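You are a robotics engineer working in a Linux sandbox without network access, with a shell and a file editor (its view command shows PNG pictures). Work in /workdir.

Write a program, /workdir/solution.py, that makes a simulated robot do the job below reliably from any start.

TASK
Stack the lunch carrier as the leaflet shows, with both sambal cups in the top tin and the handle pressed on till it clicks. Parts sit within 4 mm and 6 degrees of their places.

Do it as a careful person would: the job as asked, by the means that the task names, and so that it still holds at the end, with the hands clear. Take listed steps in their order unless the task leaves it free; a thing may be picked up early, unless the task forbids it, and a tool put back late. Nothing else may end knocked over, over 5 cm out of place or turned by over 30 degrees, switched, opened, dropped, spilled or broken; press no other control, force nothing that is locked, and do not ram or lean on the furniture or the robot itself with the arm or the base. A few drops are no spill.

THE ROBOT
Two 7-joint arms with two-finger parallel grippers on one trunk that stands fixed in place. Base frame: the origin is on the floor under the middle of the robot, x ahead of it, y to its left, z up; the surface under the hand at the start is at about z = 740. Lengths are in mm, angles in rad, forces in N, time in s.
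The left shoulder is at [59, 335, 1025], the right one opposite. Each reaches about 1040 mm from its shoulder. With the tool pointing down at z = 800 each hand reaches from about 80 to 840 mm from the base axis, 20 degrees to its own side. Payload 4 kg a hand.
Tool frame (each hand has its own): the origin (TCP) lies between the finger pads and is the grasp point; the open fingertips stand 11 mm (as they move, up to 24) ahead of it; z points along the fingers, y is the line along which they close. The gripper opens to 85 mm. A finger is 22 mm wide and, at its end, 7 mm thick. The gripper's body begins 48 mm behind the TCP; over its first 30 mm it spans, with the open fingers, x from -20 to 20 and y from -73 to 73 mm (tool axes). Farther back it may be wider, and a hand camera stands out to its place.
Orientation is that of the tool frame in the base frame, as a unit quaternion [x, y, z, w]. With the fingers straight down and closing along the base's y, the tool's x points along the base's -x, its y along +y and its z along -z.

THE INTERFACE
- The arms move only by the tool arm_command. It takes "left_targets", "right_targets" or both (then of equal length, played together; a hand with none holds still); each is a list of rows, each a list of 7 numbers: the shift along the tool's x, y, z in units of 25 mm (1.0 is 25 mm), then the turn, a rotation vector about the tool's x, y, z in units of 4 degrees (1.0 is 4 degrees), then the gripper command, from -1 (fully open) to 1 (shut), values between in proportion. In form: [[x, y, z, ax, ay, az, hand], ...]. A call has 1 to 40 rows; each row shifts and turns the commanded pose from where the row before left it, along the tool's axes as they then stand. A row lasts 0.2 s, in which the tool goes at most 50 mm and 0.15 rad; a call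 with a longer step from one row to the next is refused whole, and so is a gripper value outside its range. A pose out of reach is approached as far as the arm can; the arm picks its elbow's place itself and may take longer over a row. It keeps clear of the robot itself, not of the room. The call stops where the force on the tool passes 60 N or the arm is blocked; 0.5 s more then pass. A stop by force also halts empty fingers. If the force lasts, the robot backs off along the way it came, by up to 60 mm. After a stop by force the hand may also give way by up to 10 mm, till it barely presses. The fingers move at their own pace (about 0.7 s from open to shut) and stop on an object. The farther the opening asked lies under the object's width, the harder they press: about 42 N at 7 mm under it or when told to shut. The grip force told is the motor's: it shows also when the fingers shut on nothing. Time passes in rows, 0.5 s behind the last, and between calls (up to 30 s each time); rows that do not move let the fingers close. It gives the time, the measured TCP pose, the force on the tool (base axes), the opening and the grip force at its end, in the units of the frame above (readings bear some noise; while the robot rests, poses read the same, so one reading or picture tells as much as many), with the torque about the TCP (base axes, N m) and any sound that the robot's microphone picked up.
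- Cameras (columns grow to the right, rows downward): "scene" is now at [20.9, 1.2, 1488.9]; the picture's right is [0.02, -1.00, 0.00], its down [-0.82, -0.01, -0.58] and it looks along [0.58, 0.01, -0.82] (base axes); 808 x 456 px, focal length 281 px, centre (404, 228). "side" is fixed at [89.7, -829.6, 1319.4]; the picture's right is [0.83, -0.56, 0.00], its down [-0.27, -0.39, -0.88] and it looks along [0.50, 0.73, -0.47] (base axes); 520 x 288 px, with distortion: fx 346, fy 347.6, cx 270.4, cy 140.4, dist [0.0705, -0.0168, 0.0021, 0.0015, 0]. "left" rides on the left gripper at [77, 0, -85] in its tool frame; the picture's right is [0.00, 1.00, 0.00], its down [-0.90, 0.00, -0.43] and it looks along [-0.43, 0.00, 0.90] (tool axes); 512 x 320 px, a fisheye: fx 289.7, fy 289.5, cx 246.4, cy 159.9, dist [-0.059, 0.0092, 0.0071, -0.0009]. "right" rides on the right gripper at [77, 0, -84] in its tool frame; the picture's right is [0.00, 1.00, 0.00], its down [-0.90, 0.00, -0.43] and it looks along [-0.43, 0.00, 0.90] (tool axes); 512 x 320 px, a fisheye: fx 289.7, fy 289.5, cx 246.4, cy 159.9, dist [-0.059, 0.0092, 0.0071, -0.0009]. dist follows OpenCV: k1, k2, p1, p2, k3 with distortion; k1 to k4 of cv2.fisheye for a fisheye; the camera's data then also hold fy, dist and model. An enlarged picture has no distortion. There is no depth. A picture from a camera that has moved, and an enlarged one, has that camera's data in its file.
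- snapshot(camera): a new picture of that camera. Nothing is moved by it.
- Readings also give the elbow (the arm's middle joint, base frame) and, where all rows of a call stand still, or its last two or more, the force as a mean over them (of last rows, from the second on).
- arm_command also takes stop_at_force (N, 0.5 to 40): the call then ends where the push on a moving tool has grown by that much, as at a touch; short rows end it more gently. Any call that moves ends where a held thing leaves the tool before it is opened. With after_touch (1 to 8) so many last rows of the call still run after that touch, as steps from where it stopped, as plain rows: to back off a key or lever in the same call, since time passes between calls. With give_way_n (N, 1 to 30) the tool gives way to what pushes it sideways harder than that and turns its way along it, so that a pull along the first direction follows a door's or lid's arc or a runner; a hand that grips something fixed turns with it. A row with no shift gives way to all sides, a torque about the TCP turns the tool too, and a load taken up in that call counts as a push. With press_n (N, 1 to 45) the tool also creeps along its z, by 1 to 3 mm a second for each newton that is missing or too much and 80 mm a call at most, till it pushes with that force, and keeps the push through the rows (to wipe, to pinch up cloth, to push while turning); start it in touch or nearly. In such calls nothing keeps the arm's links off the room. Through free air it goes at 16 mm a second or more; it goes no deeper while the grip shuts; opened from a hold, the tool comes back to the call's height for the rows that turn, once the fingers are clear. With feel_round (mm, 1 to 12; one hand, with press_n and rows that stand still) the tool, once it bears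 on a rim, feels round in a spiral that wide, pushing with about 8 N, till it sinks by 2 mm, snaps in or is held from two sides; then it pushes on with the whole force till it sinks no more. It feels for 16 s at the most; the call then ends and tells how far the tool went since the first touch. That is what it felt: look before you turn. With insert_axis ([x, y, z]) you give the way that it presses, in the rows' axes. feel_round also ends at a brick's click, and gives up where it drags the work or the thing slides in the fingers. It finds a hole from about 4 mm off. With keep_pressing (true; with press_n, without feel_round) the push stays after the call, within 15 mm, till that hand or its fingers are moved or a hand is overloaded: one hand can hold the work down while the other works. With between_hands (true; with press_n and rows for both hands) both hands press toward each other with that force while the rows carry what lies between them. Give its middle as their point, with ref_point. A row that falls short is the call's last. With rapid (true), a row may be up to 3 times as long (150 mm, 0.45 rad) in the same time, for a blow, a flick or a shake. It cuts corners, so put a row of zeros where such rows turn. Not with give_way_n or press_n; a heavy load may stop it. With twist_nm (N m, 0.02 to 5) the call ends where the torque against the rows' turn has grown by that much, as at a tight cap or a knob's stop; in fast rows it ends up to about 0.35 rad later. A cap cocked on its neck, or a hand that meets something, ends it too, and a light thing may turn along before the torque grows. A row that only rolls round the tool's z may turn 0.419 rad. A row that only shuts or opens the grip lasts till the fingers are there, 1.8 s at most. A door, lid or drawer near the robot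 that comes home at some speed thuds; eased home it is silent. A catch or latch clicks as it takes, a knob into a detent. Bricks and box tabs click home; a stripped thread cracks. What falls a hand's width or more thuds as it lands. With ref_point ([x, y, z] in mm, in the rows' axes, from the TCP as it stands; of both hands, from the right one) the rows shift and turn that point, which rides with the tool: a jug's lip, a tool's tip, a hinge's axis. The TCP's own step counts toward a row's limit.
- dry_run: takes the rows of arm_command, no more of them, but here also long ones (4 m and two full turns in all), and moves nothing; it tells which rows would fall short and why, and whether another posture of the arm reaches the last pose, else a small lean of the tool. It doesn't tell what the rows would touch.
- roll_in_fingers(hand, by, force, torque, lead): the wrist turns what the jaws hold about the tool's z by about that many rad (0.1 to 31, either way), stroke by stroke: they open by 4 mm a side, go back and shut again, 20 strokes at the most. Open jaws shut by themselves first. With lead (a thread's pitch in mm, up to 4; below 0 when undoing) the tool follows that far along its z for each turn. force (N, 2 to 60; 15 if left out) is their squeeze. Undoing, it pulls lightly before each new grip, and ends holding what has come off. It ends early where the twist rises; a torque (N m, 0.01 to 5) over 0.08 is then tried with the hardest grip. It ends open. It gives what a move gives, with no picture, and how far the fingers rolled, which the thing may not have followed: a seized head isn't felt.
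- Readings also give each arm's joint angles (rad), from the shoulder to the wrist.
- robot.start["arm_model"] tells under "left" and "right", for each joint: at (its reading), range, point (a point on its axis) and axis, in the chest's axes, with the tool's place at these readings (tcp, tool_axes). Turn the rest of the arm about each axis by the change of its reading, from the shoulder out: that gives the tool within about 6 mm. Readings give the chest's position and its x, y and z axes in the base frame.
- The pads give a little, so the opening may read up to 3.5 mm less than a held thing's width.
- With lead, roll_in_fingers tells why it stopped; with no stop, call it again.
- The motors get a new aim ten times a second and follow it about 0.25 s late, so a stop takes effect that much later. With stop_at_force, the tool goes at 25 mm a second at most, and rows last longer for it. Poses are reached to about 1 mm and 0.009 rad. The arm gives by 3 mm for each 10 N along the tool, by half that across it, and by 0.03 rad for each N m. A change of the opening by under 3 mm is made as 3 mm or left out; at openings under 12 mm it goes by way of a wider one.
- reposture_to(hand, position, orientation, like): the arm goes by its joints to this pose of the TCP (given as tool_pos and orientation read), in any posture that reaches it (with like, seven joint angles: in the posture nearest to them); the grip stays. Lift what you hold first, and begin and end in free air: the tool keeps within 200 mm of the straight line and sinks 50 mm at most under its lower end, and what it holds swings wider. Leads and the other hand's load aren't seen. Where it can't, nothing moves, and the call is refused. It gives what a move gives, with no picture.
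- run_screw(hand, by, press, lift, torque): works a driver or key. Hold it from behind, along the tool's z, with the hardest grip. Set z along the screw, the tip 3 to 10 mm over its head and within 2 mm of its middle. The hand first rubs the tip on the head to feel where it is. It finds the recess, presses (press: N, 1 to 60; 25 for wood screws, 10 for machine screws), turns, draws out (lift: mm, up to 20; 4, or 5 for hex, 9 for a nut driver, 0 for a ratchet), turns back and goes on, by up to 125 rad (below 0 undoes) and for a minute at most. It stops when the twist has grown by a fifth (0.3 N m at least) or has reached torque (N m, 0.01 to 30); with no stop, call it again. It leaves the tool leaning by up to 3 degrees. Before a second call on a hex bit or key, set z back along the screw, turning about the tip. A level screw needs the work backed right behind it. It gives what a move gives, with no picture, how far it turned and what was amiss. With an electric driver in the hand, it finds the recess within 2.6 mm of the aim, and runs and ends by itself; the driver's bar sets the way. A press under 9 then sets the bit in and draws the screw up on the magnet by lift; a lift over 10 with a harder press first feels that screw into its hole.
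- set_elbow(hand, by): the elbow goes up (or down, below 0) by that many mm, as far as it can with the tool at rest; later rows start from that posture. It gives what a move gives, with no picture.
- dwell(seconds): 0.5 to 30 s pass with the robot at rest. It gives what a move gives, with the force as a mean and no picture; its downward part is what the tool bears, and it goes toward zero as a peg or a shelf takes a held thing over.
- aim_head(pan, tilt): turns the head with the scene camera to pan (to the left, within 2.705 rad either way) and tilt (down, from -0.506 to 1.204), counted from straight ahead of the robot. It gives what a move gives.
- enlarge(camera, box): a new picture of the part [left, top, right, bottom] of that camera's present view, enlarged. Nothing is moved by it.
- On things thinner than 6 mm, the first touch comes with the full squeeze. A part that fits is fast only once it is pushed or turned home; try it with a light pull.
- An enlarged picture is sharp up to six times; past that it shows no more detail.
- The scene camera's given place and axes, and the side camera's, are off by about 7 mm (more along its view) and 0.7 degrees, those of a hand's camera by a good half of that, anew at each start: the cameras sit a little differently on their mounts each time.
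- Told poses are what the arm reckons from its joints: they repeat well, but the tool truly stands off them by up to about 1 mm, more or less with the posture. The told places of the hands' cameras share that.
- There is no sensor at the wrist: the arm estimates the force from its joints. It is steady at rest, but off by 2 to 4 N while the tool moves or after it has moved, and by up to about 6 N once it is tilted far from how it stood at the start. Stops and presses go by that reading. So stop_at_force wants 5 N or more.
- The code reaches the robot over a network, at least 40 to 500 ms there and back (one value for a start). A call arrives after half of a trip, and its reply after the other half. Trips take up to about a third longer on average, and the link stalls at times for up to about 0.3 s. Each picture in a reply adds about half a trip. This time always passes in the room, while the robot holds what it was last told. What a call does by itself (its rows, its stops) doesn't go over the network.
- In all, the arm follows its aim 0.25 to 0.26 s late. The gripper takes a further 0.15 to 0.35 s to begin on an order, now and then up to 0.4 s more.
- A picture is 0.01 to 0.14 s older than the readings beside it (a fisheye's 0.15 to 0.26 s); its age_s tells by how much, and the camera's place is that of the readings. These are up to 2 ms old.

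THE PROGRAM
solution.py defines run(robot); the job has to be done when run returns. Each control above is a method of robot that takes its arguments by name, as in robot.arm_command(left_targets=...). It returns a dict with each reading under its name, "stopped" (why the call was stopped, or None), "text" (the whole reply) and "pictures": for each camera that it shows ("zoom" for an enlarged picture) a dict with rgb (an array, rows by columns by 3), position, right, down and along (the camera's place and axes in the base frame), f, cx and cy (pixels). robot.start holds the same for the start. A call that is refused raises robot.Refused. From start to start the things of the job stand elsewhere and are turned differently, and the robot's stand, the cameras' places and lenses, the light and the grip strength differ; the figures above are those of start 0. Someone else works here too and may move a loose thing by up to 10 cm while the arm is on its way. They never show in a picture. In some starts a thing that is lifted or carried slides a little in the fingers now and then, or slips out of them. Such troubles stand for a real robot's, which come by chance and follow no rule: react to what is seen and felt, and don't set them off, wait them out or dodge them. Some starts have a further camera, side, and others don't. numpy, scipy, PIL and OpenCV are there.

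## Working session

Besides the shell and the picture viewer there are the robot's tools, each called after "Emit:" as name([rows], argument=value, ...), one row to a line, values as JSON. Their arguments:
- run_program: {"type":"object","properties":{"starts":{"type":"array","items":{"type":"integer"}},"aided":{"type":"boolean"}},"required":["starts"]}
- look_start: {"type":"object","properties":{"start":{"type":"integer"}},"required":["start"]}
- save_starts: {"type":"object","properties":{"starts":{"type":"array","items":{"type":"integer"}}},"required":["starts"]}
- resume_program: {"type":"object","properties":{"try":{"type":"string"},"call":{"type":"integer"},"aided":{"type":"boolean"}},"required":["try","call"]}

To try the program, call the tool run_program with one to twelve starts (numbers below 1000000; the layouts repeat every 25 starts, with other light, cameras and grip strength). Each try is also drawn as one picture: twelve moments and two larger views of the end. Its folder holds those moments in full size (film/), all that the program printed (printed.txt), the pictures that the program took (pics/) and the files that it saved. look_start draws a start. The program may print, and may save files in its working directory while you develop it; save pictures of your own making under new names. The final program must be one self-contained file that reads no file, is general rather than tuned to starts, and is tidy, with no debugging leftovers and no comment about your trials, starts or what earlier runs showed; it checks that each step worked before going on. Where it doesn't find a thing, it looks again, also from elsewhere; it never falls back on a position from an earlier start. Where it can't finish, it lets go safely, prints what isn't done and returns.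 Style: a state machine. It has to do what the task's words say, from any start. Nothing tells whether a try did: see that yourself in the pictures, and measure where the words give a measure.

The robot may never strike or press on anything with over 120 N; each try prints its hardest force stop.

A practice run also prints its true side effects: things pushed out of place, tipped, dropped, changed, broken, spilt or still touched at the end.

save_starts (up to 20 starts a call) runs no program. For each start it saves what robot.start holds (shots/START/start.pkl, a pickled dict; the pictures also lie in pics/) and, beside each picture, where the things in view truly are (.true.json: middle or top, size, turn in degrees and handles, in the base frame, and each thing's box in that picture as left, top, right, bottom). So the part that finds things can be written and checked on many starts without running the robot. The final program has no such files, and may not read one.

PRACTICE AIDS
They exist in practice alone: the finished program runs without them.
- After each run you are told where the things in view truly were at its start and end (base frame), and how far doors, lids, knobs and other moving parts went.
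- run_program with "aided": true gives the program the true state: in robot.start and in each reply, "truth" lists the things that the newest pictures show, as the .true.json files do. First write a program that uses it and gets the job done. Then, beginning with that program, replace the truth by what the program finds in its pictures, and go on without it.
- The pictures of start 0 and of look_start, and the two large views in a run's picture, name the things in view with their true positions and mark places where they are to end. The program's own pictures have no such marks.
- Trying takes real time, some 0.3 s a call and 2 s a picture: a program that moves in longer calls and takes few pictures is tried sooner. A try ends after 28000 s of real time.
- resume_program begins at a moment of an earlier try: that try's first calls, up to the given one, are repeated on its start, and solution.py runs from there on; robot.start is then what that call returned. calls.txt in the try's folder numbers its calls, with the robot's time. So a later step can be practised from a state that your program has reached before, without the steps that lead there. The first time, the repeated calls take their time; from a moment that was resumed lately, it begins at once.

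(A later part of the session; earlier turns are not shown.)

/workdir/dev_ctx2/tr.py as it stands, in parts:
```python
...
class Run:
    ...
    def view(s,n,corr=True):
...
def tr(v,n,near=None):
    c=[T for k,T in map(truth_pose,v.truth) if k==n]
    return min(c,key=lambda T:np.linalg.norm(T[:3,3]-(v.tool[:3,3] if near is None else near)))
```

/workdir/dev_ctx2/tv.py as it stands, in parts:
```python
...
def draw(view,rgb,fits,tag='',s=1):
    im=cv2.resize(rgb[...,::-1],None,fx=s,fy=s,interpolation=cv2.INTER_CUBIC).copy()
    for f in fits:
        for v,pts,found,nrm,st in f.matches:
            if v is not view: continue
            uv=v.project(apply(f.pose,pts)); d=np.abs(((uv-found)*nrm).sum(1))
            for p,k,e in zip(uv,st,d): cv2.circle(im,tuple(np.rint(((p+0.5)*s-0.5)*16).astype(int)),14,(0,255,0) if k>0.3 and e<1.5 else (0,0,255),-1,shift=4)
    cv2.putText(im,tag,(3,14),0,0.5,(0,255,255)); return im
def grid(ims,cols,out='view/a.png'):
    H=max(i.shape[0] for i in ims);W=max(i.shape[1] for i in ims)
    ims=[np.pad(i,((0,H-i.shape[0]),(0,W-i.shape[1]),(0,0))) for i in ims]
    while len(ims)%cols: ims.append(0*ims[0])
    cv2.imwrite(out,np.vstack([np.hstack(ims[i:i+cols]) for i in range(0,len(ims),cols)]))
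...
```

Emit:
run_program(starts=[21,0,10,19], aided=true)

```text
start 21: the program ran to its end; ended at 1029 s after 464 calls; force stops 0; side effects: none; picture: runs/011_start21/film.png
truly, at the start (base frame, mm): lunch carrier frame middle [463.0, 0.0, 863.0], turned 88.0 degrees; green lunch tin middle [649.0, -101.0, 763.0], turned 81.0 degrees; yellow lunch tin middle [444.0, 402.0, 763.0], turned 131.0 degrees; blue lunch tin middle [458.0, -233.0, 763.0], turned -87.0 degrees; pink lunch tin middle [774.0, 319.0, 763.0], turned 82.0 degrees; cream lunch tin middle [431.0, 192.0, 763.0], turned -146.0 degrees; sambal cup middle [614.0, -347.0, 753.0], turned 96.0 degrees; sambal cup middle [615.0, -439.0, 753.0], turned 100.0 degrees; lunch carrier lid middle [439.0, -465.0, 756.0], turned -84.0 degrees; lunch carrier handle middle [603.0, 310.0, 749.0], turned 102.0 degrees
truly, at the end (base frame, mm): lunch carrier frame middle [462.0, -1.0, 863.0], turned 88.0 degrees; green lunch tin middle [463.0, -2.0, 767.0], turned 88.0 degrees; yellow lunch tin middle [463.0, 0.0, 809.0], turned 88.0 degrees; blue lunch tin middle [462.0, 0.0, 851.0], turned -92.0 degrees; pink lunch tin middle [462.0, -1.0, 893.0], turned 89.0 degrees; cream lunch tin middle [463.0, -2.0, 935.0], turned -92.0 degrees; sambal cup middle [464.0, 27.0, 932.0], turned 138.0 degrees; sambal cup middle [462.0, -31.0, 932.0], turned 143.0 degrees; lunch carrier lid middle [463.0, -3.0, 968.0], turned 7.0 degrees; lunch carrier handle middle [623.0, -48.0, 749.0], turned 44.0 degrees
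truly, parts that move: toy wheel turns from 0 (shut) to 360 (open) degrees: -0 at the start, -0 to -0 on the way, -0 at the end; toy wheel turns from 0 (shut) to 360 (open) degrees: -0 at the start, -0 to -0 on the way, -0 at the end
e choose
handle, choose: no arm can bring it to the carrier
[1029s #464] handle give_up
[1029s #464] handle finish
Not done: handle
--------------------------------------------------------------------------------------------------------------------------------------------------------------------------------------------------------------------------------------------------------------------------------------------------------------------------------------------------------------------------------------------------------------------------------------------------------------------------------------------------------------------------------------------------------------------------------------------------------------------------------------------------------------------------------------------------------------------------------------------------------------------------------------------------------------------------------------------------------------------------------------------------------------------------------------------------------------------------------------------------------------------------------------------------------------------------------------------------------------------------------------------------------------------------------------------------------------------------------------------------------------------------------------------------------------------------------------------------------------------------------------------------------------------------------------------------------------------------------------------------------------------------------------------------------------------------------------------------------------------------------------------------------------------------------------------------------------------------------------------------------------------------------------------------------------------------------------------------------------------------------------------------------------------------------------------------------------------------------------------------------------------------------------------------------------------------------
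t 1029 calls 464
handle, look: it is not where it was last seen
handle, inspect: it is not seen in the carrier
handle, look: it is not where it was last seen
handle, inspect: it is not seen in the carrier
handle, look: it is not where it was last seen
handle, inspect: it is not seen in the carrier
handle, choose: no arm can bring it to the carrier
Not done: handle

start 0: the program ran to its end; ended at 720 s after 335 calls; force stops 0; side effects: none; picture: runs/011_start0/film.png
truly, at the start (base frame, mm): lunch carrier frame middle [469.0, 236.0, 863.0], turned -83.0 degrees; green lunch tin middle [639.0, -83.0, 763.0], turned 22.0 degrees; yellow lunch tin middle [463.0, 501.0, 763.0], turned 29.0 degrees; blue lunch tin middle [455.0, -154.0, 763.0], turned -90.0 degrees; pink lunch tin middle [645.0, 183.0, 763.0], turned -10.0 degrees; cream lunch tin middle [424.0, 12.0, 763.0], turned 88.0 degrees; sambal cup middle [679.0, -459.0, 753.0], turned -171.0 degrees; sambal cup middle [648.0, -311.0, 753.0], turned 111.0 degrees; lunch carrier lid middle [448.0, -369.0, 756.0], turned -25.0 degrees; lunch carrier handle middle [732.0, 465.0, 749.0], turned 97.0 degrees
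truly, at the end (base frame, mm): lunch carrier frame middle [469.0, 237.0, 863.0], turned -82.0 degrees; green lunch tin middle [469.0, 236.0, 767.0], turned 98.0 degrees; yellow lunch tin middle [469.0, 237.0, 809.0], turned 98.0 degrees; blue lunch tin middle [469.0, 236.0, 851.0], turned -82.0 degrees; pink lunch tin middle [469.0, 236.0, 893.0], turned -82.0 degrees; cream lunch tin middle [469.0, 236.0, 935.0], turned 98.0 degrees; sambal cup middle [465.0, 266.0, 932.0], turned 17.0 degrees; sambal cup middle [473.0, 209.0, 932.0], turned 120.0 degrees; lunch carrier lid middle [468.0, 236.0, 968.0], turned -154.0 degrees; lunch carrier handle middle [469.0, 237.0, 1003.0], turned 99.0 degrees
     fit#333 handle s3 sup 0.67 d [ 0.8  2.6 -0.6 -1.2  0.6 -1.4] err [-0.7  0.5 -0.6] -2.2
      fit#333 handle s10 sup 0.70 d [ 0.6  1.3 -0.3 -1.2  0.4  0.9] err [ 0.6  0.6 -0.3] -2.2
[708s #333] None finish
The lunch carrier is stacked and its handle has clicked.
-----------------------------------------------------------------------------------------------------------------------------------------------------------------------------------------------------------------------------------------------------------------------------------------------------------------------------------------------------------------------------------------------------------------------------------------------------------------------------------------------------------------------------------------------------------------------------------------------------------------------------------------------------------------------------------------------------------------------------------------------------------------------------------------------------------------------------------------------------------------------------------------------------------------------------------------------------------------------------------------------------------------------------------------------------------------------------------------------------------------------------------------------------------------------------------------------------------------------------------------------------------------------------------------------------------------------------------------------------------------------------------------------------------------------------------------------------------------------------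---------------------------------------------------------------------------------------------------------------------------------------------------------------------------------------------------------------------------------------------------------------------------------------------------------------------------------------------------------------------------------------------------------------------------------------------------------------------------------------------------------------------------------------------------------------------------------------------------
t 720 calls 335
cup 1, align: the carrier is not where it was last seen
cup 1, align: the carrier is not where it was last seen
handle, look: it is not where it was last seen
The lunch carrier is stacked and its handle has clicked.

start 10: the program ran to its end; ended at 953 s after 404 calls; force stops 0; side effects: none; picture: runs/011_start10/film.png
truly, at the start (base frame, mm): lunch carrier frame middle [704.0, -54.0, 863.0], turned 98.0 degrees; green lunch tin middle [655.0, -226.0, 763.0], turned 175.0 degrees; yellow lunch tin middle [547.0, 360.0, 763.0], turned 95.0 degrees; blue lunch tin middle [474.0, -211.0, 763.0], turned 107.0 degrees; pink lunch tin middle [706.0, 109.0, 763.0], turned -177.0 degrees; cream lunch tin middle [515.0, 178.0, 763.0], turned -100.0 degrees; sambal cup middle [762.0, -486.0, 753.0], turned 130.0 degrees; sambal cup middle [659.0, -440.0, 753.0], turned 119.0 degrees; lunch carrier lid middle [485.0, -408.0, 756.0], turned 104.0 degrees; lunch carrier handle middle [690.0, 319.0, 749.0], turned 91.0 degrees
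truly, at the end (base frame, mm): lunch carrier frame middle [675.0, -73.0, 863.0], turned 99.0 degrees; green lunch tin middle [674.0, -74.0, 767.0], turned 98.0 degrees; yellow lunch tin middle [674.0, -73.0, 809.0], turned 98.0 degrees; blue lunch tin middle [674.0, -72.0, 851.0], turned 99.0 degrees; pink lunch tin middle [674.0, -72.0, 893.0], turned 99.0 degrees; cream lunch tin middle [675.0, -72.0, 935.0], turned -81.0 degrees; sambal cup middle [510.0, -1.0, 753.0], turned 126.0 degrees; sambal cup middle [671.0, -45.0, 932.0], turned 173.0 degrees; lunch carrier lid middle [485.0, -408.0, 756.0], turned 104.0 degrees; lunch carrier handle middle [690.0, 319.0, 749.0], turned 91.0 degrees
   0.3 -0.5] err [-1.  -1.3 -0.5] 0.0
[936s #399] cup 2 carry
cup 2, carry: no way for the right arm
[936s #399] cup 2 give_up
[948s #403] cup 2 finish
Not done: cup 2, lid, handle
----------------------------------------------------------------------------------------------------------------------------------------------------------------------------------------------------------------------------------------------------------------------------------------------------------------------------------------------------------------------------------------------------------------------------------------------------------------------------------------------------------------------------------------------------------------------------------------------------------------------------------------------------------------------------------------------------------------------------------------------------------------------------------------------------------------------------------------------------------------------------------------------------------------------------------------------------------------------------------------------------------------------------------------------------------------------------------------------------------------------------------------------------------------------------------------------------------------------------------------------------------------------------------------------------------------------------------------------------------------------------------------------------------------------------------------------------------------------------------------------------------------------------------------------------------------------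----------------------------------------------------------------------------------------------------------------------------------------------------------------------------------------------------------------------------------------------------------------------------------------------------------------------------------------------------------------------------------------------------------------------------------------------------------------------------------------------------------
t 953 calls 404
cup 2, carry: no way for the right arm
cup 2, carry: no way for the right arm
cup 2, carry: no way for the right arm
cup 2, carry: no way for the right arm
cup 2, carry: no way for the right arm
cup 2, carry: no way for the right arm
cup 2, carry: no way for the right arm
Not done: cup 2, lid, handle

start 19: the program ran to its end; ended at 784 s after 384 calls; force stops 0; side effects: none; picture: runs/011_start19/film.png
truly, at the start (base frame, mm): lunch carrier frame middle [710.0, 104.0, 863.0], turned -117.0 degrees; green lunch tin middle [663.0, -132.0, 763.0], turned 146.0 degrees; yellow lunch tin middle [543.0, 521.0, 763.0], turned -144.0 degrees; blue lunch tin middle [440.0, -46.0, 763.0], turned -10.0 degrees; pink lunch tin middle [707.0, 315.0, 763.0], turned 161.0 degrees; cream lunch tin middle [470.0, 193.0, 763.0], turned 46.0 degrees; sambal cup middle [561.0, -383.0, 753.0], turned 55.0 degrees; sambal cup middle [732.0, -400.0, 753.0], turned 99.0 degrees; lunch carrier lid middle [484.0, -203.0, 756.0], turned -172.0 degrees; lunch carrier handle middle [839.0, 506.0, 749.0], turned 87.0 degrees
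truly, at the end (base frame, mm): lunch carrier frame middle [684.0, 121.0, 863.0], turned -119.0 degrees; green lunch tin middle [683.0, 122.0, 767.0], turned 61.0 degrees; yellow lunch tin middle [684.0, 122.0, 809.0], turned -118.0 degrees; blue lunch tin middle [684.0, 121.0, 851.0], turned 62.0 degrees; pink lunch tin middle [684.0, 121.0, 893.0], turned -119.0 degrees; cream lunch tin middle [685.0, 121.0, 935.0], turned 61.0 degrees; sambal cup middle [698.0, 147.0, 932.0], turned 36.0 degrees; sambal cup middle [671.0, 95.0, 932.0], turned 121.0 degrees; lunch carrier lid middle [686.0, 121.0, 968.0], turned -169.0 degrees; lunch carrier handle middle [684.0, 121.0, 1003.0], turned 62.0 degrees
------------------------------------------------------------------------------------------------------------------------------------------------------------------------------------------------------------------------------------------------------------------------------------------------------------------------------------------------------------------------------------------------------------------------------------------------------------------------------------------------------------------------------------------------------------------------------------------------------------------------------------------------------------------------------------------------------------------------------------------------------------------------------------------------------------------------------------------------------------------------------------------------------------------------------------------------------------------------------------------------------------------------------------------------------------------------------------------------------------------------------------------------------------------------------------------------------------------------------------------------------------------------------------------------------------------------------------------------------------------------------------------------------------------------------------------------------------------------------------------------------------------------------------------------------------------------------------------------------------------------------------------------------------------------------------------------------------------------------------------------------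--------------------------------------------------------------------------------------------------------------------------------------------------------------------------------------------------
t 784 calls 384
cup 2, inspect: the carrier is not where it was last seen
cup 2, inspect: it is not seen in the carrier
cup 2, look: it is not where it was last seen
arm was stopped in row 6 (left hand): the held thing left the tool; the commanded pose is now the measured one
handle, take: the fingers touched something on their way to it
arm was stopped in row 6 (left hand): the held thing left the tool; the commanded pose is now the measured one
arm was stopped in row 5 (left hand): the held thing left the tool; the commanded pose is now the measured one
The lunch carrier is stacked and its handle has clicked.
```

```bash
cd /workdir; awk '/lid survey/{f=1} f' runs/011_start21/printed.txt | cut -c1-150 | head -90
```

```text
[466s #210] lid survey
      seen 3 of 3 missing set()
[473s #214] lid choose
      plan right  0.2 lean 0.0 end [462.4  -2.6 960.   88.1]
[473s #214] lid look
      fit#216 lid s14 sup 0.92 d [0.3 2.4 0.3 0.  0.  0. ] err [ 0.8 -0.2  0.3] 0.0
      fit#218 lid s4 sup 0.82 d [-0.1  0.8  0.3  0.   0.   0. ] err [0.7 0.6 0.7] 0.0
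[487s #218] lid take
      fit#223 lid s4 sup 0.86 d [ 0.1  0.6 -0.6 -0.   1.3 -0.5] err [0.5 0.2 0.7] 0.0
[496s #223] lid carry
[503s #224] lid align
      fit#226 lid s4 sup 0.82 d [-1.4 -0.5 -1.4  0.  -0.4  0.1] err [ 0.  -0.5  0.3] 0.0
      fit#226 tin s4 sup 0.98 d [-0.2 -0.1  0.   0.   0.   0. ] err [-0.5 -0.8  0. ] 0.1
      off [ 0.2  0.5 46.9  0.   0.   0.3] F [ 1.  -0.7 -1.7] w 21.6
[509s #227] lid seat
      off [ 0.4 -0.4 -0.   0.   0.1 -0.1] F [2.3 0.9 3.4] w 21.6
[518s #232] lid release
[522s #234] lid inspect
      fit#236 lid s5 sup 0.91 d [-0.2 -0.6  0.   0.   0.   0. ] err [ 0.2 -0.   0. ] 0.0
      fit#236 frame s3 sup 0.79 d [0.4 0.5 0.  0.1 0.  0. ] err [ 0.2 -0.5  0.5] -0.0
      fit#236 lid s3 sup 0.90 d [-0.3 -0.5  0.6 -0.   0.5 -0.3] err [0.1 0.1 0.6] 0.0
[524s #236] handle survey
      seen 2 of 2 missing set()
[528s #239] handle choose
      plan left  0.6 lean 0.0 end [ 462.2   -1.5 1027.    88. ]
[528s #239] handle look
      fit#241 handle s14 sup 0.83 d [-3.  -0.2 -0.9  1.4 -0.4  3.6] err [-1.2 -3.2  0.1] -0.5
      fit#243 handle s4 sup 0.76 d [ 3.1 -0.8  1.   1.6 -0.3 -2.4] err [-0.9 -0.  -0.8] -1.0
[540s #243] handle take
      fit#248 handle s4 sup 0.80 d [ 0.3 -0.5  1.  -3.6  0.4  0.2] err [-0.7  0.3 -2.2] -0.3
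[548s #248] handle carry
[556s #249] handle align
      fit#251 handle s4 sup 0.83 d [-0.2  2.5  1.6  0.5 -0.1  3.2] err [ 0.9 -0.6  2.3] -0.6
      fit#251 lid s4 sup 0.53 d [ 4.4 -5.1  0.   0.   0.   0. ] err [5.4 4.4 0. ] 0.0
      off [ 0.5  0.2 29.9  0.1  0.1 -0.1] F [-0.3 -3.4  1.3] w 15.6
[561s #254] handle thread
      fit#257 handle s4 sup 0.75 d [-0.3 -0.3 -0.2  0.1 -0.1  0.3] err [ 0.3 -1.3  2.4] -1.0
      fit#257 handle s10 sup 0.72 d [ 0.2  0.4 -0.2  3.5 -0.9 -0.3] err [-0.4 -0.8  2.4] 2.3
      fit#257 handle s18 sup 0.75 d [-0.3 -0.4 -0.2  0.1 -0.1  0.4] err [ 0.4 -1.3  2.4] -1.0
      off [-0.2  0.2 29.5 -0.  -0.1 -0.1] F [-1.4 -2.6  2.1] w 15.6
[570s #259] handle align
      fit#261 handle s4 sup 0.81 d [ 0.1 -0.4  0.3 -0.2 -0.  -0.1] err [-0.2 -1.3  2.8] -1.2
      fit#261 lid s4 sup 0.57 d [ 0.2 -0.1  0.   0.   0.   0. ] err [5.5 4.6 0. ] 0.0
      off [-0.3 -0.2 29.9  0.4 -0.   0.4] F [ 0.  -2.7  1.1] w 15.6
[572s #262] handle thread
      fit#265 handle s4 sup 0.79 d [-0.1  0.1 -0.2  0.   0.1  0. ] err [ 0.2 -0.3  2.7] -1.1
      fit#265 handle s10 sup 0.79 d [-0.1  0.1 -0.2  0.   0.1  0. ] err [ 0.2 -0.3  2.7] -1.1
      fit#265 handle s18 sup 0.79 d [-0.1  0.1 -0.2  0.   0.1  0. ] err [ 0.2 -0.3  2.7] -1.1
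      off [-0.5  0.3 29.8  0.4  0.   0.2] F [-1.3 -3.5  0.7] w 15.6
[583s #269] handle align
      fit#271 handle s4 sup 0.75 d [-0.3  1.  -0.4 -0.1 -0.3 -2. ] err [-0.7 -0.7  2.4] -0.7
      fit#271 handle s10 sup 0.81 d [-0.2 -0.2 -0.2 -0.1 -0.2  0. ] err [ 0.4 -0.7  2.6] -0.6
      fit#271 lid s4 sup 0.58 d [-0.5  0.4  0.   0.   0.   0. ] err [5.1 4.1 0. ] 0.0
      off [-0.4 -0.4 30.4 -0.1 -0.2 -0.2] F [-0.2 -3.   2.1] w 15.6
[586s #273] handle thread
      fit#278 handle s4 sup 0.75 d [ 0.4 -0.1 -0.1  0.1  0.   0.4] err [ 0.9 -0.6  2.4] -0.5
      fit#278 handle s10 sup 0.75 d [ 0.4 -0.1 -0.1  0.1  0.   0.4] err [ 1.  -0.6  2.4] -0.5
      fit#278 handle s18 sup 0.71 d [ 0.9  1.2 -0.1  3.8 -0.8 -0.4] err [-0.3 -0.   2.4] 3.1
handle, thread: it does not go over the uprights
[596s #279] handle recover
[596s #279] handle survey
      seen 1 of 1 missing set()
[603s #282] handle choose
      plan left relay 0 lean -0.0 end [630. 120. 748.  45.]
[603s #282] handle carry
[613s #283] handle set_down
      fit#284 handle s4 sup 0.76 d [-0.7  0.1 -0.3  0.2 -0.1 -0.7] err [ 0.2 -1.6 -0.5] -0.7
      fit#284 handle s10 sup 0.82 d [-0.4 -0.3 -0.6 -0.3  0.3 -0.9] err [ 0.2 -1.1 -0.8] -0.3
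[622s #288] handle survey
      seen 2 of 2 missing set()
[632s #292] handle choose
      plan left  0.8 lean 0.0 end [ 467.2    2.6 1027.    88. ]
[632s #292] handle look
      fit#294 handle s14 sup 0.74 d [-2.7  0.1 -0.3  3.1 -0.4  1.1] err [-2.3 -2.7  0.3] -0.7
      fit#296 handle s4 sup 0.82 d [ 1.7 -1.2  0.4  1.9 -0.7 -1.2] err [-0.8 -1.7 -0.8] -1.5
[644s #296] handle take
      fit#301 handle s4 sup 0.80 d [ 1.8 -1.8  0.1 -5.6 -0.   1.2] err [ 0.2 -0.3 -2.8] -0.3
      fit#301 handle s10 sup 0.79 d [ 1.8 -1.9  0.  -5.7  0.   1.2] err [ 0.2 -0.2 -2.9] -0.2
      fit#301 handle s18 sup 0.80 d [-0.2  1.4  0.8  0.4 -2.   0.3] err [-0.8 -2.5  0.2] -2.6
[653s #301] handle carry
[662s #302] handle align
      fit#304 handle s4 sup 0.74 d [ 0.   3.3  1.5  0.6 -0.3 -1.3] err [-1.2 -0.5  1.9] -0.7
      fit#304 handle s10 sup 0.77 d [0.1 2.5 1.7 0.7 0.  0.6] err [-0.5 -0.4  2.1] -0.6
      fit#304 handle s18 sup 0.62 d [ 0.4  1.8  0.7 17.5 -6.6 20.2] err [ 0.2 -0.2  1. ] 16.2
      fit#304 lid s4 sup 0.53 d [ 0.7 -0.3  0.   0.   0.   0. ] err [5.4 4.8 0. ] 0.0
      off [-0.5 -0.9 29.4 -0.1  0.  -0.1] F [-0.4 -2.8  0.7] w 15.6
[668s #307] handle thread
      fit#312 handle s4 sup 0.72 d [ 0.  -1.4 -0.4 -0.1  0.3  2.3] err [ 1.1 -0.5  2.3] -0.3
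      fit#312 handle s10 sup 0.72 d [ 0.  -1.4 -0.4 -0.1  0.3  2.4] err [ 1.2 -0.5  2.3] -0.3
      fit#312 handle s18 sup 0.70 d [ 1.7 -8.5 -4.4 14.4 -5.7 22.1] err [ 8.4  1.  -1.7] 14.2
```

```bash
cd /workdir && awk '/cup 1 survey/{f=1} f' runs/011_start0/printed.txt | cut -c1-150 | grep -v "seen [0-9]" | grep -v '^---' | head -170
```

```text
[342s #168] cup 1 survey
[345s #171] cup 1 choose
      plan right  2.0 lean 20.0 end [465.8 264.1 946.  -82.3]
[345s #171] cup 1 look
      fit#173 cup s14 sup 0.99 d [0.5 4.4 0.1 0.  0.  0. ] err [1.3 0.4 0.6] -0.0
      fit#175 cup s4 sup 1.00 d [-0.4 -0.8  0.1  0.   0.   0. ] err [ 0.9 -0.4  0.7] -0.0
[359s #175] cup 1 take
      fit#180 cup s4 sup 0.89 d [-1.4  1.3 -1.4  0.   1.1 -0.3] err [ 1.2  0.6 -1.5] 0.0
[367s #180] cup 1 carry
[374s #181] cup 1 align
      fit#182 cup s4 sup 0.77 d [ 0.8  0.3  0.8 -0.   0.1  0.2] err [ 1.   1.1 -0.5] 0.0
      fit#182 cup s10 sup 0.82 d [ 1.1  0.3  1.1  0.  -0.   0.2] err [ 1.   0.9 -0.3] 0.0
      fit#182 cup s18 sup 0.85 d [1.1 0.4 1.1 0.  0.  0.1] err [ 1.1  0.9 -0.3] 0.0
      fit#182 tin s4 sup 0.51 d [ 1.2 -1.3  0.   0.   0.   0. ] err [1.7 0.7 0. ] -0.3
cup 1, align: the carrier is not where it was last seen
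[374s #182] cup 1 recover
[374s #182] cup 1 survey
[382s #185] cup 1 measure
      fit#187 tin s5 sup 0.88 d [0.  1.6 0.  0.  0.  0. ] err [ 0.4 -1.1  0. ] -0.3
      fit#187 frame s3 sup 0.80 d [-0.  -0.   0.   0.1  0.   0. ] err [-0.  -1.5  0.5] -0.3
      scene [-1.26  1.57  7.93 -0.42 -0.24 -0.36]
[389s #187] cup 1 choose
      plan right  0.8 lean 19.0 end [465.5 263.7 946.  -82.3]
[389s #187] cup 1 carry
[399s #189] cup 1 align
      fit#190 cup s4 sup 0.83 d [ 0.1 -0.1 -0.2 -0.  -0.1  0.1] err [ 1.4  0.6 -0.5] 0.0
      fit#190 tin s4 sup 0.58 d [ 1.5 -1.4  0.   0.   0.   0. ] err [1.5 0.6 0. ] -0.3
cup 1, align: the carrier is not where it was last seen
[399s #190] cup 1 recover
[399s #190] cup 1 survey
[406s #193] cup 1 measure
      fit#195 tin s5 sup 0.91 d [0.6 1.1 0.  0.1 0.  0. ] err [ 0.8 -0.4  0. ] -0.2
      fit#195 frame s3 sup 0.86 d [ 0.  0.  0. -0.  0.  0.] err [ 0.4 -0.8  0.5] -0.3
      scene [-1.26  1.57  7.93 -0.42 -0.24 -0.36]
[414s #195] cup 1 choose
      plan right relay 0 lean 19.0 end [470.   0. 767.   0.]
[414s #195] cup 1 carry
[422s #197] cup 1 set_down
      fit#198 cup s4 sup 0.90 d [ 0.4 -0.  -0.1  0.  -0.  -0.7] err [-0.1  0.9 -0.2] 0.0
[432s #204] cup 1 survey
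[437s #207] cup 1 choose
      plan left  0.1 lean 0.0 end [465.9 264.3 946.   97.8]
[437s #207] cup 1 look
      fit#209 cup s14 sup 1.00 d [-1.5 -0.7 -1.1  0.   0.   0. ] err [-0.  -1.8 -0.6] 0.0
      fit#211 cup s4 sup 1.00 d [-0.5 -0.3  0.4  0.   0.   0. ] err [-0.5 -2.1 -0.2] 0.0
[449s #211] cup 1 take
      fit#216 cup s4 sup 0.92 d [-0.8 -0.9 -1.1 -0.   0.4 -0.1] err [-0.9 -3.1 -1.7] 0.0
[456s #216] cup 1 carry
[462s #217] cup 1 align
      fit#218 cup s4 sup 0.92 d [-0.1  0.2  0.5 -0.  -0.5 -0.1] err [ 0.8 -2.1 -1. ] 0.0
      fit#218 tin s4 sup 0.88 d [-0.9 -0.1  0.   0.   0.   0. ] err [ 1.  -1.3  0. ] -0.2
      off [-0.  -0.4 55.5  0.2  0.   0.2] F [-0.1 -0.4 -1.3] w 42.0
[463s #219] cup 1 seat
      off [ 0.1  0.4 -1.1 -0.2 -0.2  0.1] F [-0.1 -0.5  2. ] w 42.4
[472s #224] cup 1 release
[475s #226] cup 1 inspect
      fit#228 tin s5 sup 0.84 d [ 0.1  0.3  0.  -0.2  0.   0. ] err [ 0.6 -1.2  0. ] -0.4
      fit#228 frame s3 sup 0.67 d [-0.7 -0.3  0.   0.1  0.   0. ] err [ 0.6 -2.3  0.5] -0.3
      fit#228 cup s3 sup 0.99 d [ 0.8  0.4 -2.5  0.   0.4 -0.8] err [ 0.3 -1.6 -2. ] 0.0
[478s #228] cup 2 survey
[485s #231] cup 2 choose
      plan right  1.3 lean -10.0 end [473.5 206.1 946.   97.6]
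[485s #231] cup 2 look
      fit#233 cup s14 sup 1.00 d [-0.6  3.6 -0.5  0.   0.   0. ] err [0.2 0.2 0. ] 0.0
      fit#235 cup s4 sup 1.00 d [-0.4 -0.  -0.1  0.   0.   0. ] err [-0.1  0.2 -0. ] 0.0
[495s #235] cup 2 take
      fit#240 cup s4 sup 0.87 d [-0.6  0.  -2.5  0.   4.4 -0.7] err [-0.8 -0.4 -3.3] -0.0
[503s #240] cup 2 carry
[509s #241] cup 2 align
      fit#242 cup s4 sup 0.84 d [-0.5  0.3 -2.  -0.   4.  -2.8] err [-0.6 -1.4 -5.1] -0.0
      fit#242 tin s4 sup 0.88 d [ 1.8 -0.2  0.   0.   0.   0. ] err [0.6 0.6 0. ] -0.4
      off [ 0.5 -0.3 55.6 -0.3  0.  -0.1] F [-1.3 -0.7 -0.2] w 42.8
[513s #245] cup 2 seat
      off [-0.1  0.2 -2.5  0.1  0.  -0.3] F [-1.7  0.3 -0.5] w 42.8
[519s #248] cup 2 release
[523s #250] cup 2 inspect
      fit#252 tin s5 sup 0.98 d [ 0.3 -0.1  0.   0.3  0.   0. ] err [0.6 1.  0. ] -0.1
      fit#252 frame s3 sup 0.74 d [ 0.9  0.2  0.  -0.   0.   0. ] err [0.2 0.7 0.5] -0.0
      fit#252 cup s3 sup 1.00 d [ 2.2  0.2  0.7  0.  -0.1  1.1] err [0.1 0.4 1.2] -0.0
[526s #252] lid survey
[534s #256] lid choose
      plan right  1.0 lean 30.0 end [469.6 237.  960.  -82.1]
[534s #256] lid look
      fit#258 lid s14 sup 0.74 d [1.1 2.6 1.  0.  0.  0. ] err [0.4 0.  1. ] 0.0
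      fit#260 lid s4 sup 0.80 d [-0.4  0.1 -0.3  0.   0.   0. ] err [0.  0.1 0.6] 0.0
[545s #260] lid take
      fit#265 lid s4 sup 0.89 d [-0.5  0.1 -0.3  0.   0.3 -0.3] err [-0.5  0.5  0.6] 0.0
[553s #265] lid carry
[559s #266] lid align
      fit#268 lid s4 sup 0.83 d [ 0.1  0.6 -0.6 -0.   1.9  0.2] err [1.3 0.2 0.1] 0.0
      fit#268 tin s4 sup 0.78 d [-0.1 -0.9  0.   0.   0.   0. ] err [1.5 1.  0. ] -0.1
      off [ 0.1  0.2 46.2  0.2 -0.2  0.1] F [-0.5  0.3 -2.7] w 22.0
[565s #270] lid seat
      off [-0.6  0.3 -0.   0.   0.1  0. ] F [-1.8 -3.6  1.7] w 22.0
[571s #273] lid release
[574s #275] lid inspect
      fit#277 lid s5 sup 0.77 d [0.7 2.  0.  0.  0.  0. ] err [1.4 0.4 0. ] 0.0
      fit#277 frame s3 sup 0.74 d [-1.1 -1.7  0.   0.1  0.   0. ] err [0.9 0.3 0.5] 0.0
      fit#277 lid s3 sup 0.77 d [ 1.   1.7  0.3 -0.  -0.5 -0.1] err [1.4 0.3 0.3] 0.0
[576s #277] handle survey
[586s #281] handle choose
      plan left relay 0.1 lean 0.0 end [490.   0. 748.   0.]
[586s #281] handle look
      fit#283 handle s14 sup 0.21 d [17.4  2.7 -5.   1.3 -1.1 -0.2] err [-204.6  253.     3.1] -7.0
handle, look: it is not where it was last seen
[592s #283] handle recover
[592s #283] handle survey
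[597s #286] handle choose
      plan left relay 2.5 lean 0.0 end [490.   0. 748.   0.]
[597s #286] handle look
      fit#288 handle s14 sup 0.88 d [ 0.7 -2.4 -1.9 -1.   0.3  0.7] err [ 1.4 -2.  -1.9] 0.1
      fit#290 handle s4 sup 0.82 d [-0.3  0.5  0.   2.4  0.   0.1] err [ 1.5 -2.3 -1.4] 0.0
[609s #290] handle take
      fit#295 handle s4 sup 0.88 d [-0.  -0.4  1.8 -0.3 -0.1  0.5] err [ 1.1 -1.9 -2.2] 0.0
[616s #295] handle carry
[625s #296] handle set_down
      fit#297 handle s4 sup 0.92 d [ 0.4 -0.5  0.5  0.1 -0.2 -0.1] err [-1.3 -2.2 -1.9] -0.4
[632s #301] handle survey
[642s #305] handle choose
      plan right  0.6 lean 0.0 end [ 469.9  237.3 1027.    98. ]
[642s #305] handle look
      fit#307 handle s14 sup 0.80 d [ 3.1  0.4 -1.8 -3.2  0.9  0.9] err [3.  0.5 0.8] 0.4
      fit#309 handle s4 sup 0.69 d [-2.6 -1.4 -0.4  0.5  0.  -0.4] err [ 0.3  1.  -0.5] 0.4
[652s #309] handle take
      fit#314 handle s4 sup 0.89 d [-0.4 -0.8 -1.3  3.1 -0.   0.9] err [ 1.  1. -2.] 0.2
[659s #314] handle carry
[667s #315] handle align
      fit#317 handle s4 sup 0.85 d [ 0.1 -0.4  0.7 -0.6  0.2  0.2] err [ 1.5  0.8 -0.4] -0.5
      fit#317 lid s4 sup 0.49 d [-0.3 -1.   0.   0.   0.   0. ] err [2.5 0.2 0. ] 0.0
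      off [-0.5  0.3 31.  -0.1  0.  -0.1] F [-0.9  1.1  2.9] w 15.6
[671s #320] handle thread
      fit#324 handle s4 sup 0.84 d [ 0.2 -0.3 -0.6 -0.2  0.1  0. ] err [ 1.   0.9 -0.6] -0.3
      off [ 0.6  0.1  8.9 -0.1  0.1 -0. ] F [0.6 0.5 2.1] w 15.6
[676s #324] handle seat
      off [ 0.1 -0.2  1.1 -0.1  0.  -0.4] F [-1.9  1.9  4.5] w 15.6
[679s #325] handle press
      heard snap
      off [ 0.6  0.2 -0.2  0.1  0.1 -0.5] F [1.1 4.6 2. ] w 15.6
[704s #330] handle release
[708s #332] handle inspect
      fit#333 handle s3 sup 0.67 d [ 0.8  2.6 -0.6 -1.2  0.6 -1.4] err [-0.7  0.5 -0.6] -2.2
      fit#333 handle s10 sup 0.70 d [ 0.6  1.3 -0.3 -1.2  0.4  0.9] err [ 0.6  0.6 -0.3] -2.2
[708s #333] None finish
The lunch carrier is stacked and its handle has clicked.
t 720 calls 335
cup 1, align: the carrier is not where it was last seen
cup 1, align: the carrier is not where it was last seen
handle, look: it is not where it was last seen
The lunch carrier is stacked and its handle has clicked.
```

```bash
cd /workdir && cat > dev/t5.py <<'E'
exec(open('dev/tr.py').read())
ims=[]
for d,ns in (('011_start21',(250,251,257)),('011_start0',(316,317,333,182,242,268))):
    R=Run('runs/'+d)
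    for n in ns:
        v=R.view(n); ims.append(draw(v,v.rgb,[],d+' '+str(n)))
grid(ims,3)
E
python3 dev/t5.py; awk '/handle survey/{f=1} f' runs/011_start21/printed.txt | cut -c1-150 | grep -v "seen [0-9]" | grep -v '^---' | sed -n 62,175p | grep -v 'lid s\|frame s'
```

```text
      off [-0.5 -0.9 29.4 -0.1  0.  -0.1] F [-0.4 -2.8  0.7] w 15.6
[668s #307] handle thread
      fit#312 handle s4 sup 0.72 d [ 0.  -1.4 -0.4 -0.1  0.3  2.3] err [ 1.1 -0.5  2.3] -0.3
      fit#312 handle s10 sup 0.72 d [ 0.  -1.4 -0.4 -0.1  0.3  2.4] err [ 1.2 -0.5  2.3] -0.3
      fit#312 handle s18 sup 0.70 d [ 1.7 -8.5 -4.4 14.4 -5.7 22.1] err [ 8.4  1.  -1.7] 14.2
      off [ 0.   0.3 30.4  0.3  0.1 -0.1] F [-0.1 -3.   2. ] w 15.6
[680s #315] handle align
      fit#317 handle s4 sup 0.78 d [-0.3 -0.4 -0.3 -0.1 -0.2  0.2] err [ 0.6 -1.1  2. ] -0.8
      fit#317 handle s10 sup 0.77 d [-0.4  0.6 -0.5 -0.1 -0.4 -1.8] err [-0.4 -1.1  1.9] -0.8
      fit#317 handle s18 sup 0.76 d [-0.4  0.6 -0.5 -0.1 -0.4 -1.9] err [-0.4 -1.1  1.8] -0.8
      off [-0.1  0.6 30.   0.2 -0.   0.1] F [ 0.2 -2.5  2.2] w 15.6
[683s #318] handle thread
      fit#321 handle s4 sup 0.73 d [ 0.1 -0.1  0.3 -0.   0.  -0. ] err [ 0.1 -1.1  2.4] -0.4
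      fit#321 handle s10 sup 0.77 d [ 0.2 -0.6  0.1 -0.3  0.2 -0.1] err [ 0.7 -1.   2.1] -0.7
      fit#321 handle s18 sup 0.73 d [ 0.  -0.2  0.3 -0.1  0.   0. ] err [ 0.2 -1.1  2.4] -0.4
      off [-0.1  0.  29.7  0.2  0.  -0.1] F [ 1.  -2.5  0.7] w 15.6
[692s #323] handle align
      fit#325 handle s4 sup 0.78 d [0.  0.1 0.1 0.1 0.  0.1] err [ 0.1 -1.3  1.8] -0.8
      fit#325 handle s10 sup 0.77 d [-0.  -0.   0.1  0.1 -0.   0.1] err [ 0.1 -1.3  1.8] -0.8
      fit#325 handle s18 sup 0.78 d [-0.  -0.   0.1  0.1 -0.   0.1] err [ 0.1 -1.3  1.8] -0.8
      off [-0.4 -0.5 29.3 -0.2  0.1 -0. ] F [-0.5 -2.2  0.5] w 15.6
[697s #328] handle thread
      fit#332 handle s4 sup 0.75 d [ 0.4  0.2 -0.  -0.  -0.  -0. ] err [ 0.3 -0.6  2.5] -1.0
      fit#332 handle s10 sup 0.77 d [ 0.4  0.3 -0.   0.  -0.  -0.1] err [ 0.2 -0.6  2.5] -0.9
      fit#332 handle s18 sup 0.78 d [ 0.4  0.3  0.   0.  -0.  -0.1] err [ 0.1 -0.6  2.5] -0.9
handle, thread: it does not go over the uprights
[706s #333] handle recover
[706s #333] handle survey
[712s #336] handle choose
      plan left  0 lean -0.0 end [ 467.6    3.1 1027.    88. ]
[712s #336] handle carry
[720s #337] handle align
      fit#339 handle s4 sup 0.77 d [ 0.2 -0.8  0.2  3.1  0.3  3.2] err [ 0.8 -0.7  1.7] -0.8
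      fit#339 handle s10 sup 0.71 d [ 0.5  0.9  0.3  7.5 -0.7  2.5] err [-0.9 -0.3  1.8] 3.6
      fit#339 handle s18 sup 0.75 d [  2.  -12.5  -5.1   8.1  -1.4  19.3] err [12.5  0.8 -3.7] 4.3
      off [ 0.  -0.1 30.  -0.1  0.1 -0.3] F [-0.1 -3.1  1.8] w 15.6
[724s #340] handle thread
      fit#343 handle s4 sup 0.73 d [-0.3  0.7 -0.3 -0.  -0.3 -1.8] err [-0.7 -0.5  2.4] -0.2
      fit#343 handle s10 sup 0.73 d [-0.3  0.8 -0.3 -0.  -0.3 -1.8] err [-0.8 -0.5  2.4] -0.2
      fit#343 handle s18 sup 0.80 d [-0.2 -0.2 -0.1 -0.  -0.1  0.2] err [ 0.2 -0.4  2.6] -0.2
      off [-0.1 -0.  30.4  0.1 -0.   0.1] F [ 0.3 -2.3  0.7] w 15.6
[732s #345] handle align
      fit#347 handle s4 sup 0.82 d [ 0.4 -0.1  0.1  0.  -0.1 -0.1] err [ 0.2 -0.8  2.5] -0.9
      off [-0.   0.7 30.1  0.1 -0.1 -0. ] F [ 0.  -3.1  0.5] w 15.6
[736s #349] handle thread
      fit#352 handle s4 sup 0.77 d [-0.4  0.  -0.5 -0.1 -0.1  0.2] err [-0.5 -0.5  2.6] -1.0
      fit#352 handle s10 sup 0.77 d [-0.4  0.1 -0.5 -0.1 -0.1  0.2] err [-0.5 -0.5  2.6] -1.0
      fit#352 handle s18 sup 0.77 d [-0.4  0.  -0.5 -0.2 -0.1  0.3] err [-0.5 -0.5  2.6] -1.1
      off [ 0.5 -0.8 30.7  0.  -0.1  0.3] F [-0.6 -3.9 -0.2] w 15.6
[747s #356] handle align
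      fit#358 handle s4 sup 0.81 d [-0.   0.1  0.5 -0.   0.  -0. ] err [ 0.4 -0.5  2.2] -1.0
      off [ 0.1  0.5 29.8 -0.1 -0.2  0.2] F [-1.2 -3.4  1.2] w 15.6
[749s #359] handle thread
      fit#362 handle s4 sup 0.73 d [ 0.3  0.7 -0.4  0.1 -0.3 -1.7] err [-1.  -0.5  2.5] -0.7
      fit#362 handle s10 sup 0.78 d [ 0.9  0.7 -0.2  3.1 -0.6 -0.3] err [-1.   0.1  2.7] 2.2
      fit#362 handle s18 sup 0.78 d [ 0.4 -0.3 -0.2  0.2 -0.1  0.3] err [ 0.  -0.4  2.7] -0.7
handle, thread: it does not go over the uprights
[756s #363] handle recover
[756s #363] handle survey
[759s #366] handle choose
      plan left relay 0.8 lean -1.0 end [650. -80. 748.  45.]
[759s #366] handle carry
[766s #367] handle set_down
      fit#368 handle s4 sup 0.83 d [-0.2 -0.7 -0.1 -0.   0.6  1.1] err [ 0.5 -1.5 -1.1] 0.5
[775s #372] handle survey
[795s #376] handle choose
      plan right  0.4 lean 0.0 end [ 467.7    2.8 1027.    88. ]
[795s #376] handle look
      fit#378 handle s14 sup 0.81 d [ 1.2 -0.6 -1.  -0.9 -0.4  0.7] err [ 0.2 -0.5 -0.4] -0.3
      fit#380 handle s4 sup 0.81 d [-0.4 -1.2 -0.5  0.6  0.1 -0.5] err [-0.5 -0.3 -1.6] -0.3
[807s #380] handle take
      fit#385 handle s4 sup 0.91 d [ 0.   0.8  0.2  0.8 -0.5  0.8] err [-0.2  0.4 -1.7] -0.8
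[815s #385] handle carry
      heard thud
      STOPPED stopped in row 8 (right hand): the held thing left the tool; the commanded pose is now the measured one
handle, carry: the right arm was stopped in row 8 (right hand): the held thing left the tool; the commanded pose is now the measured one
[818s #386] handle recover
[822s #388] handle survey
[826s #391] handle inspect
      fit#393 handle s3 sup 0.16 d [-2.2 -0.7 -3.2 -1.6  0.1 -0.1] err [-177.    61.2  276. ] 42.4
      fit#393 handle s10 sup 0.33 d [  9.2  -1.6 -20.4   2.3  11.4  -1.9] err [-175.6   72.5  258.8] 46.4
handle, inspect: it is not seen in the carrier
[834s #393] handle sweep
[869s #407] handle choose
      plan right relay 6.1 lean 1.0 end [650.  60. 748.  45.]
[874s #408] handle look
      fit#410 handle s14 sup 0.32 d [ 15.1   0.    9.2  -3.6 -11.2   4. ] err [ 145.8 -728.5   -0.4] 74.7
handle, look: it is not where it was last seen
[880s #410] handle recover
[880s #410] handle survey
[886s #413] handle inspect
```

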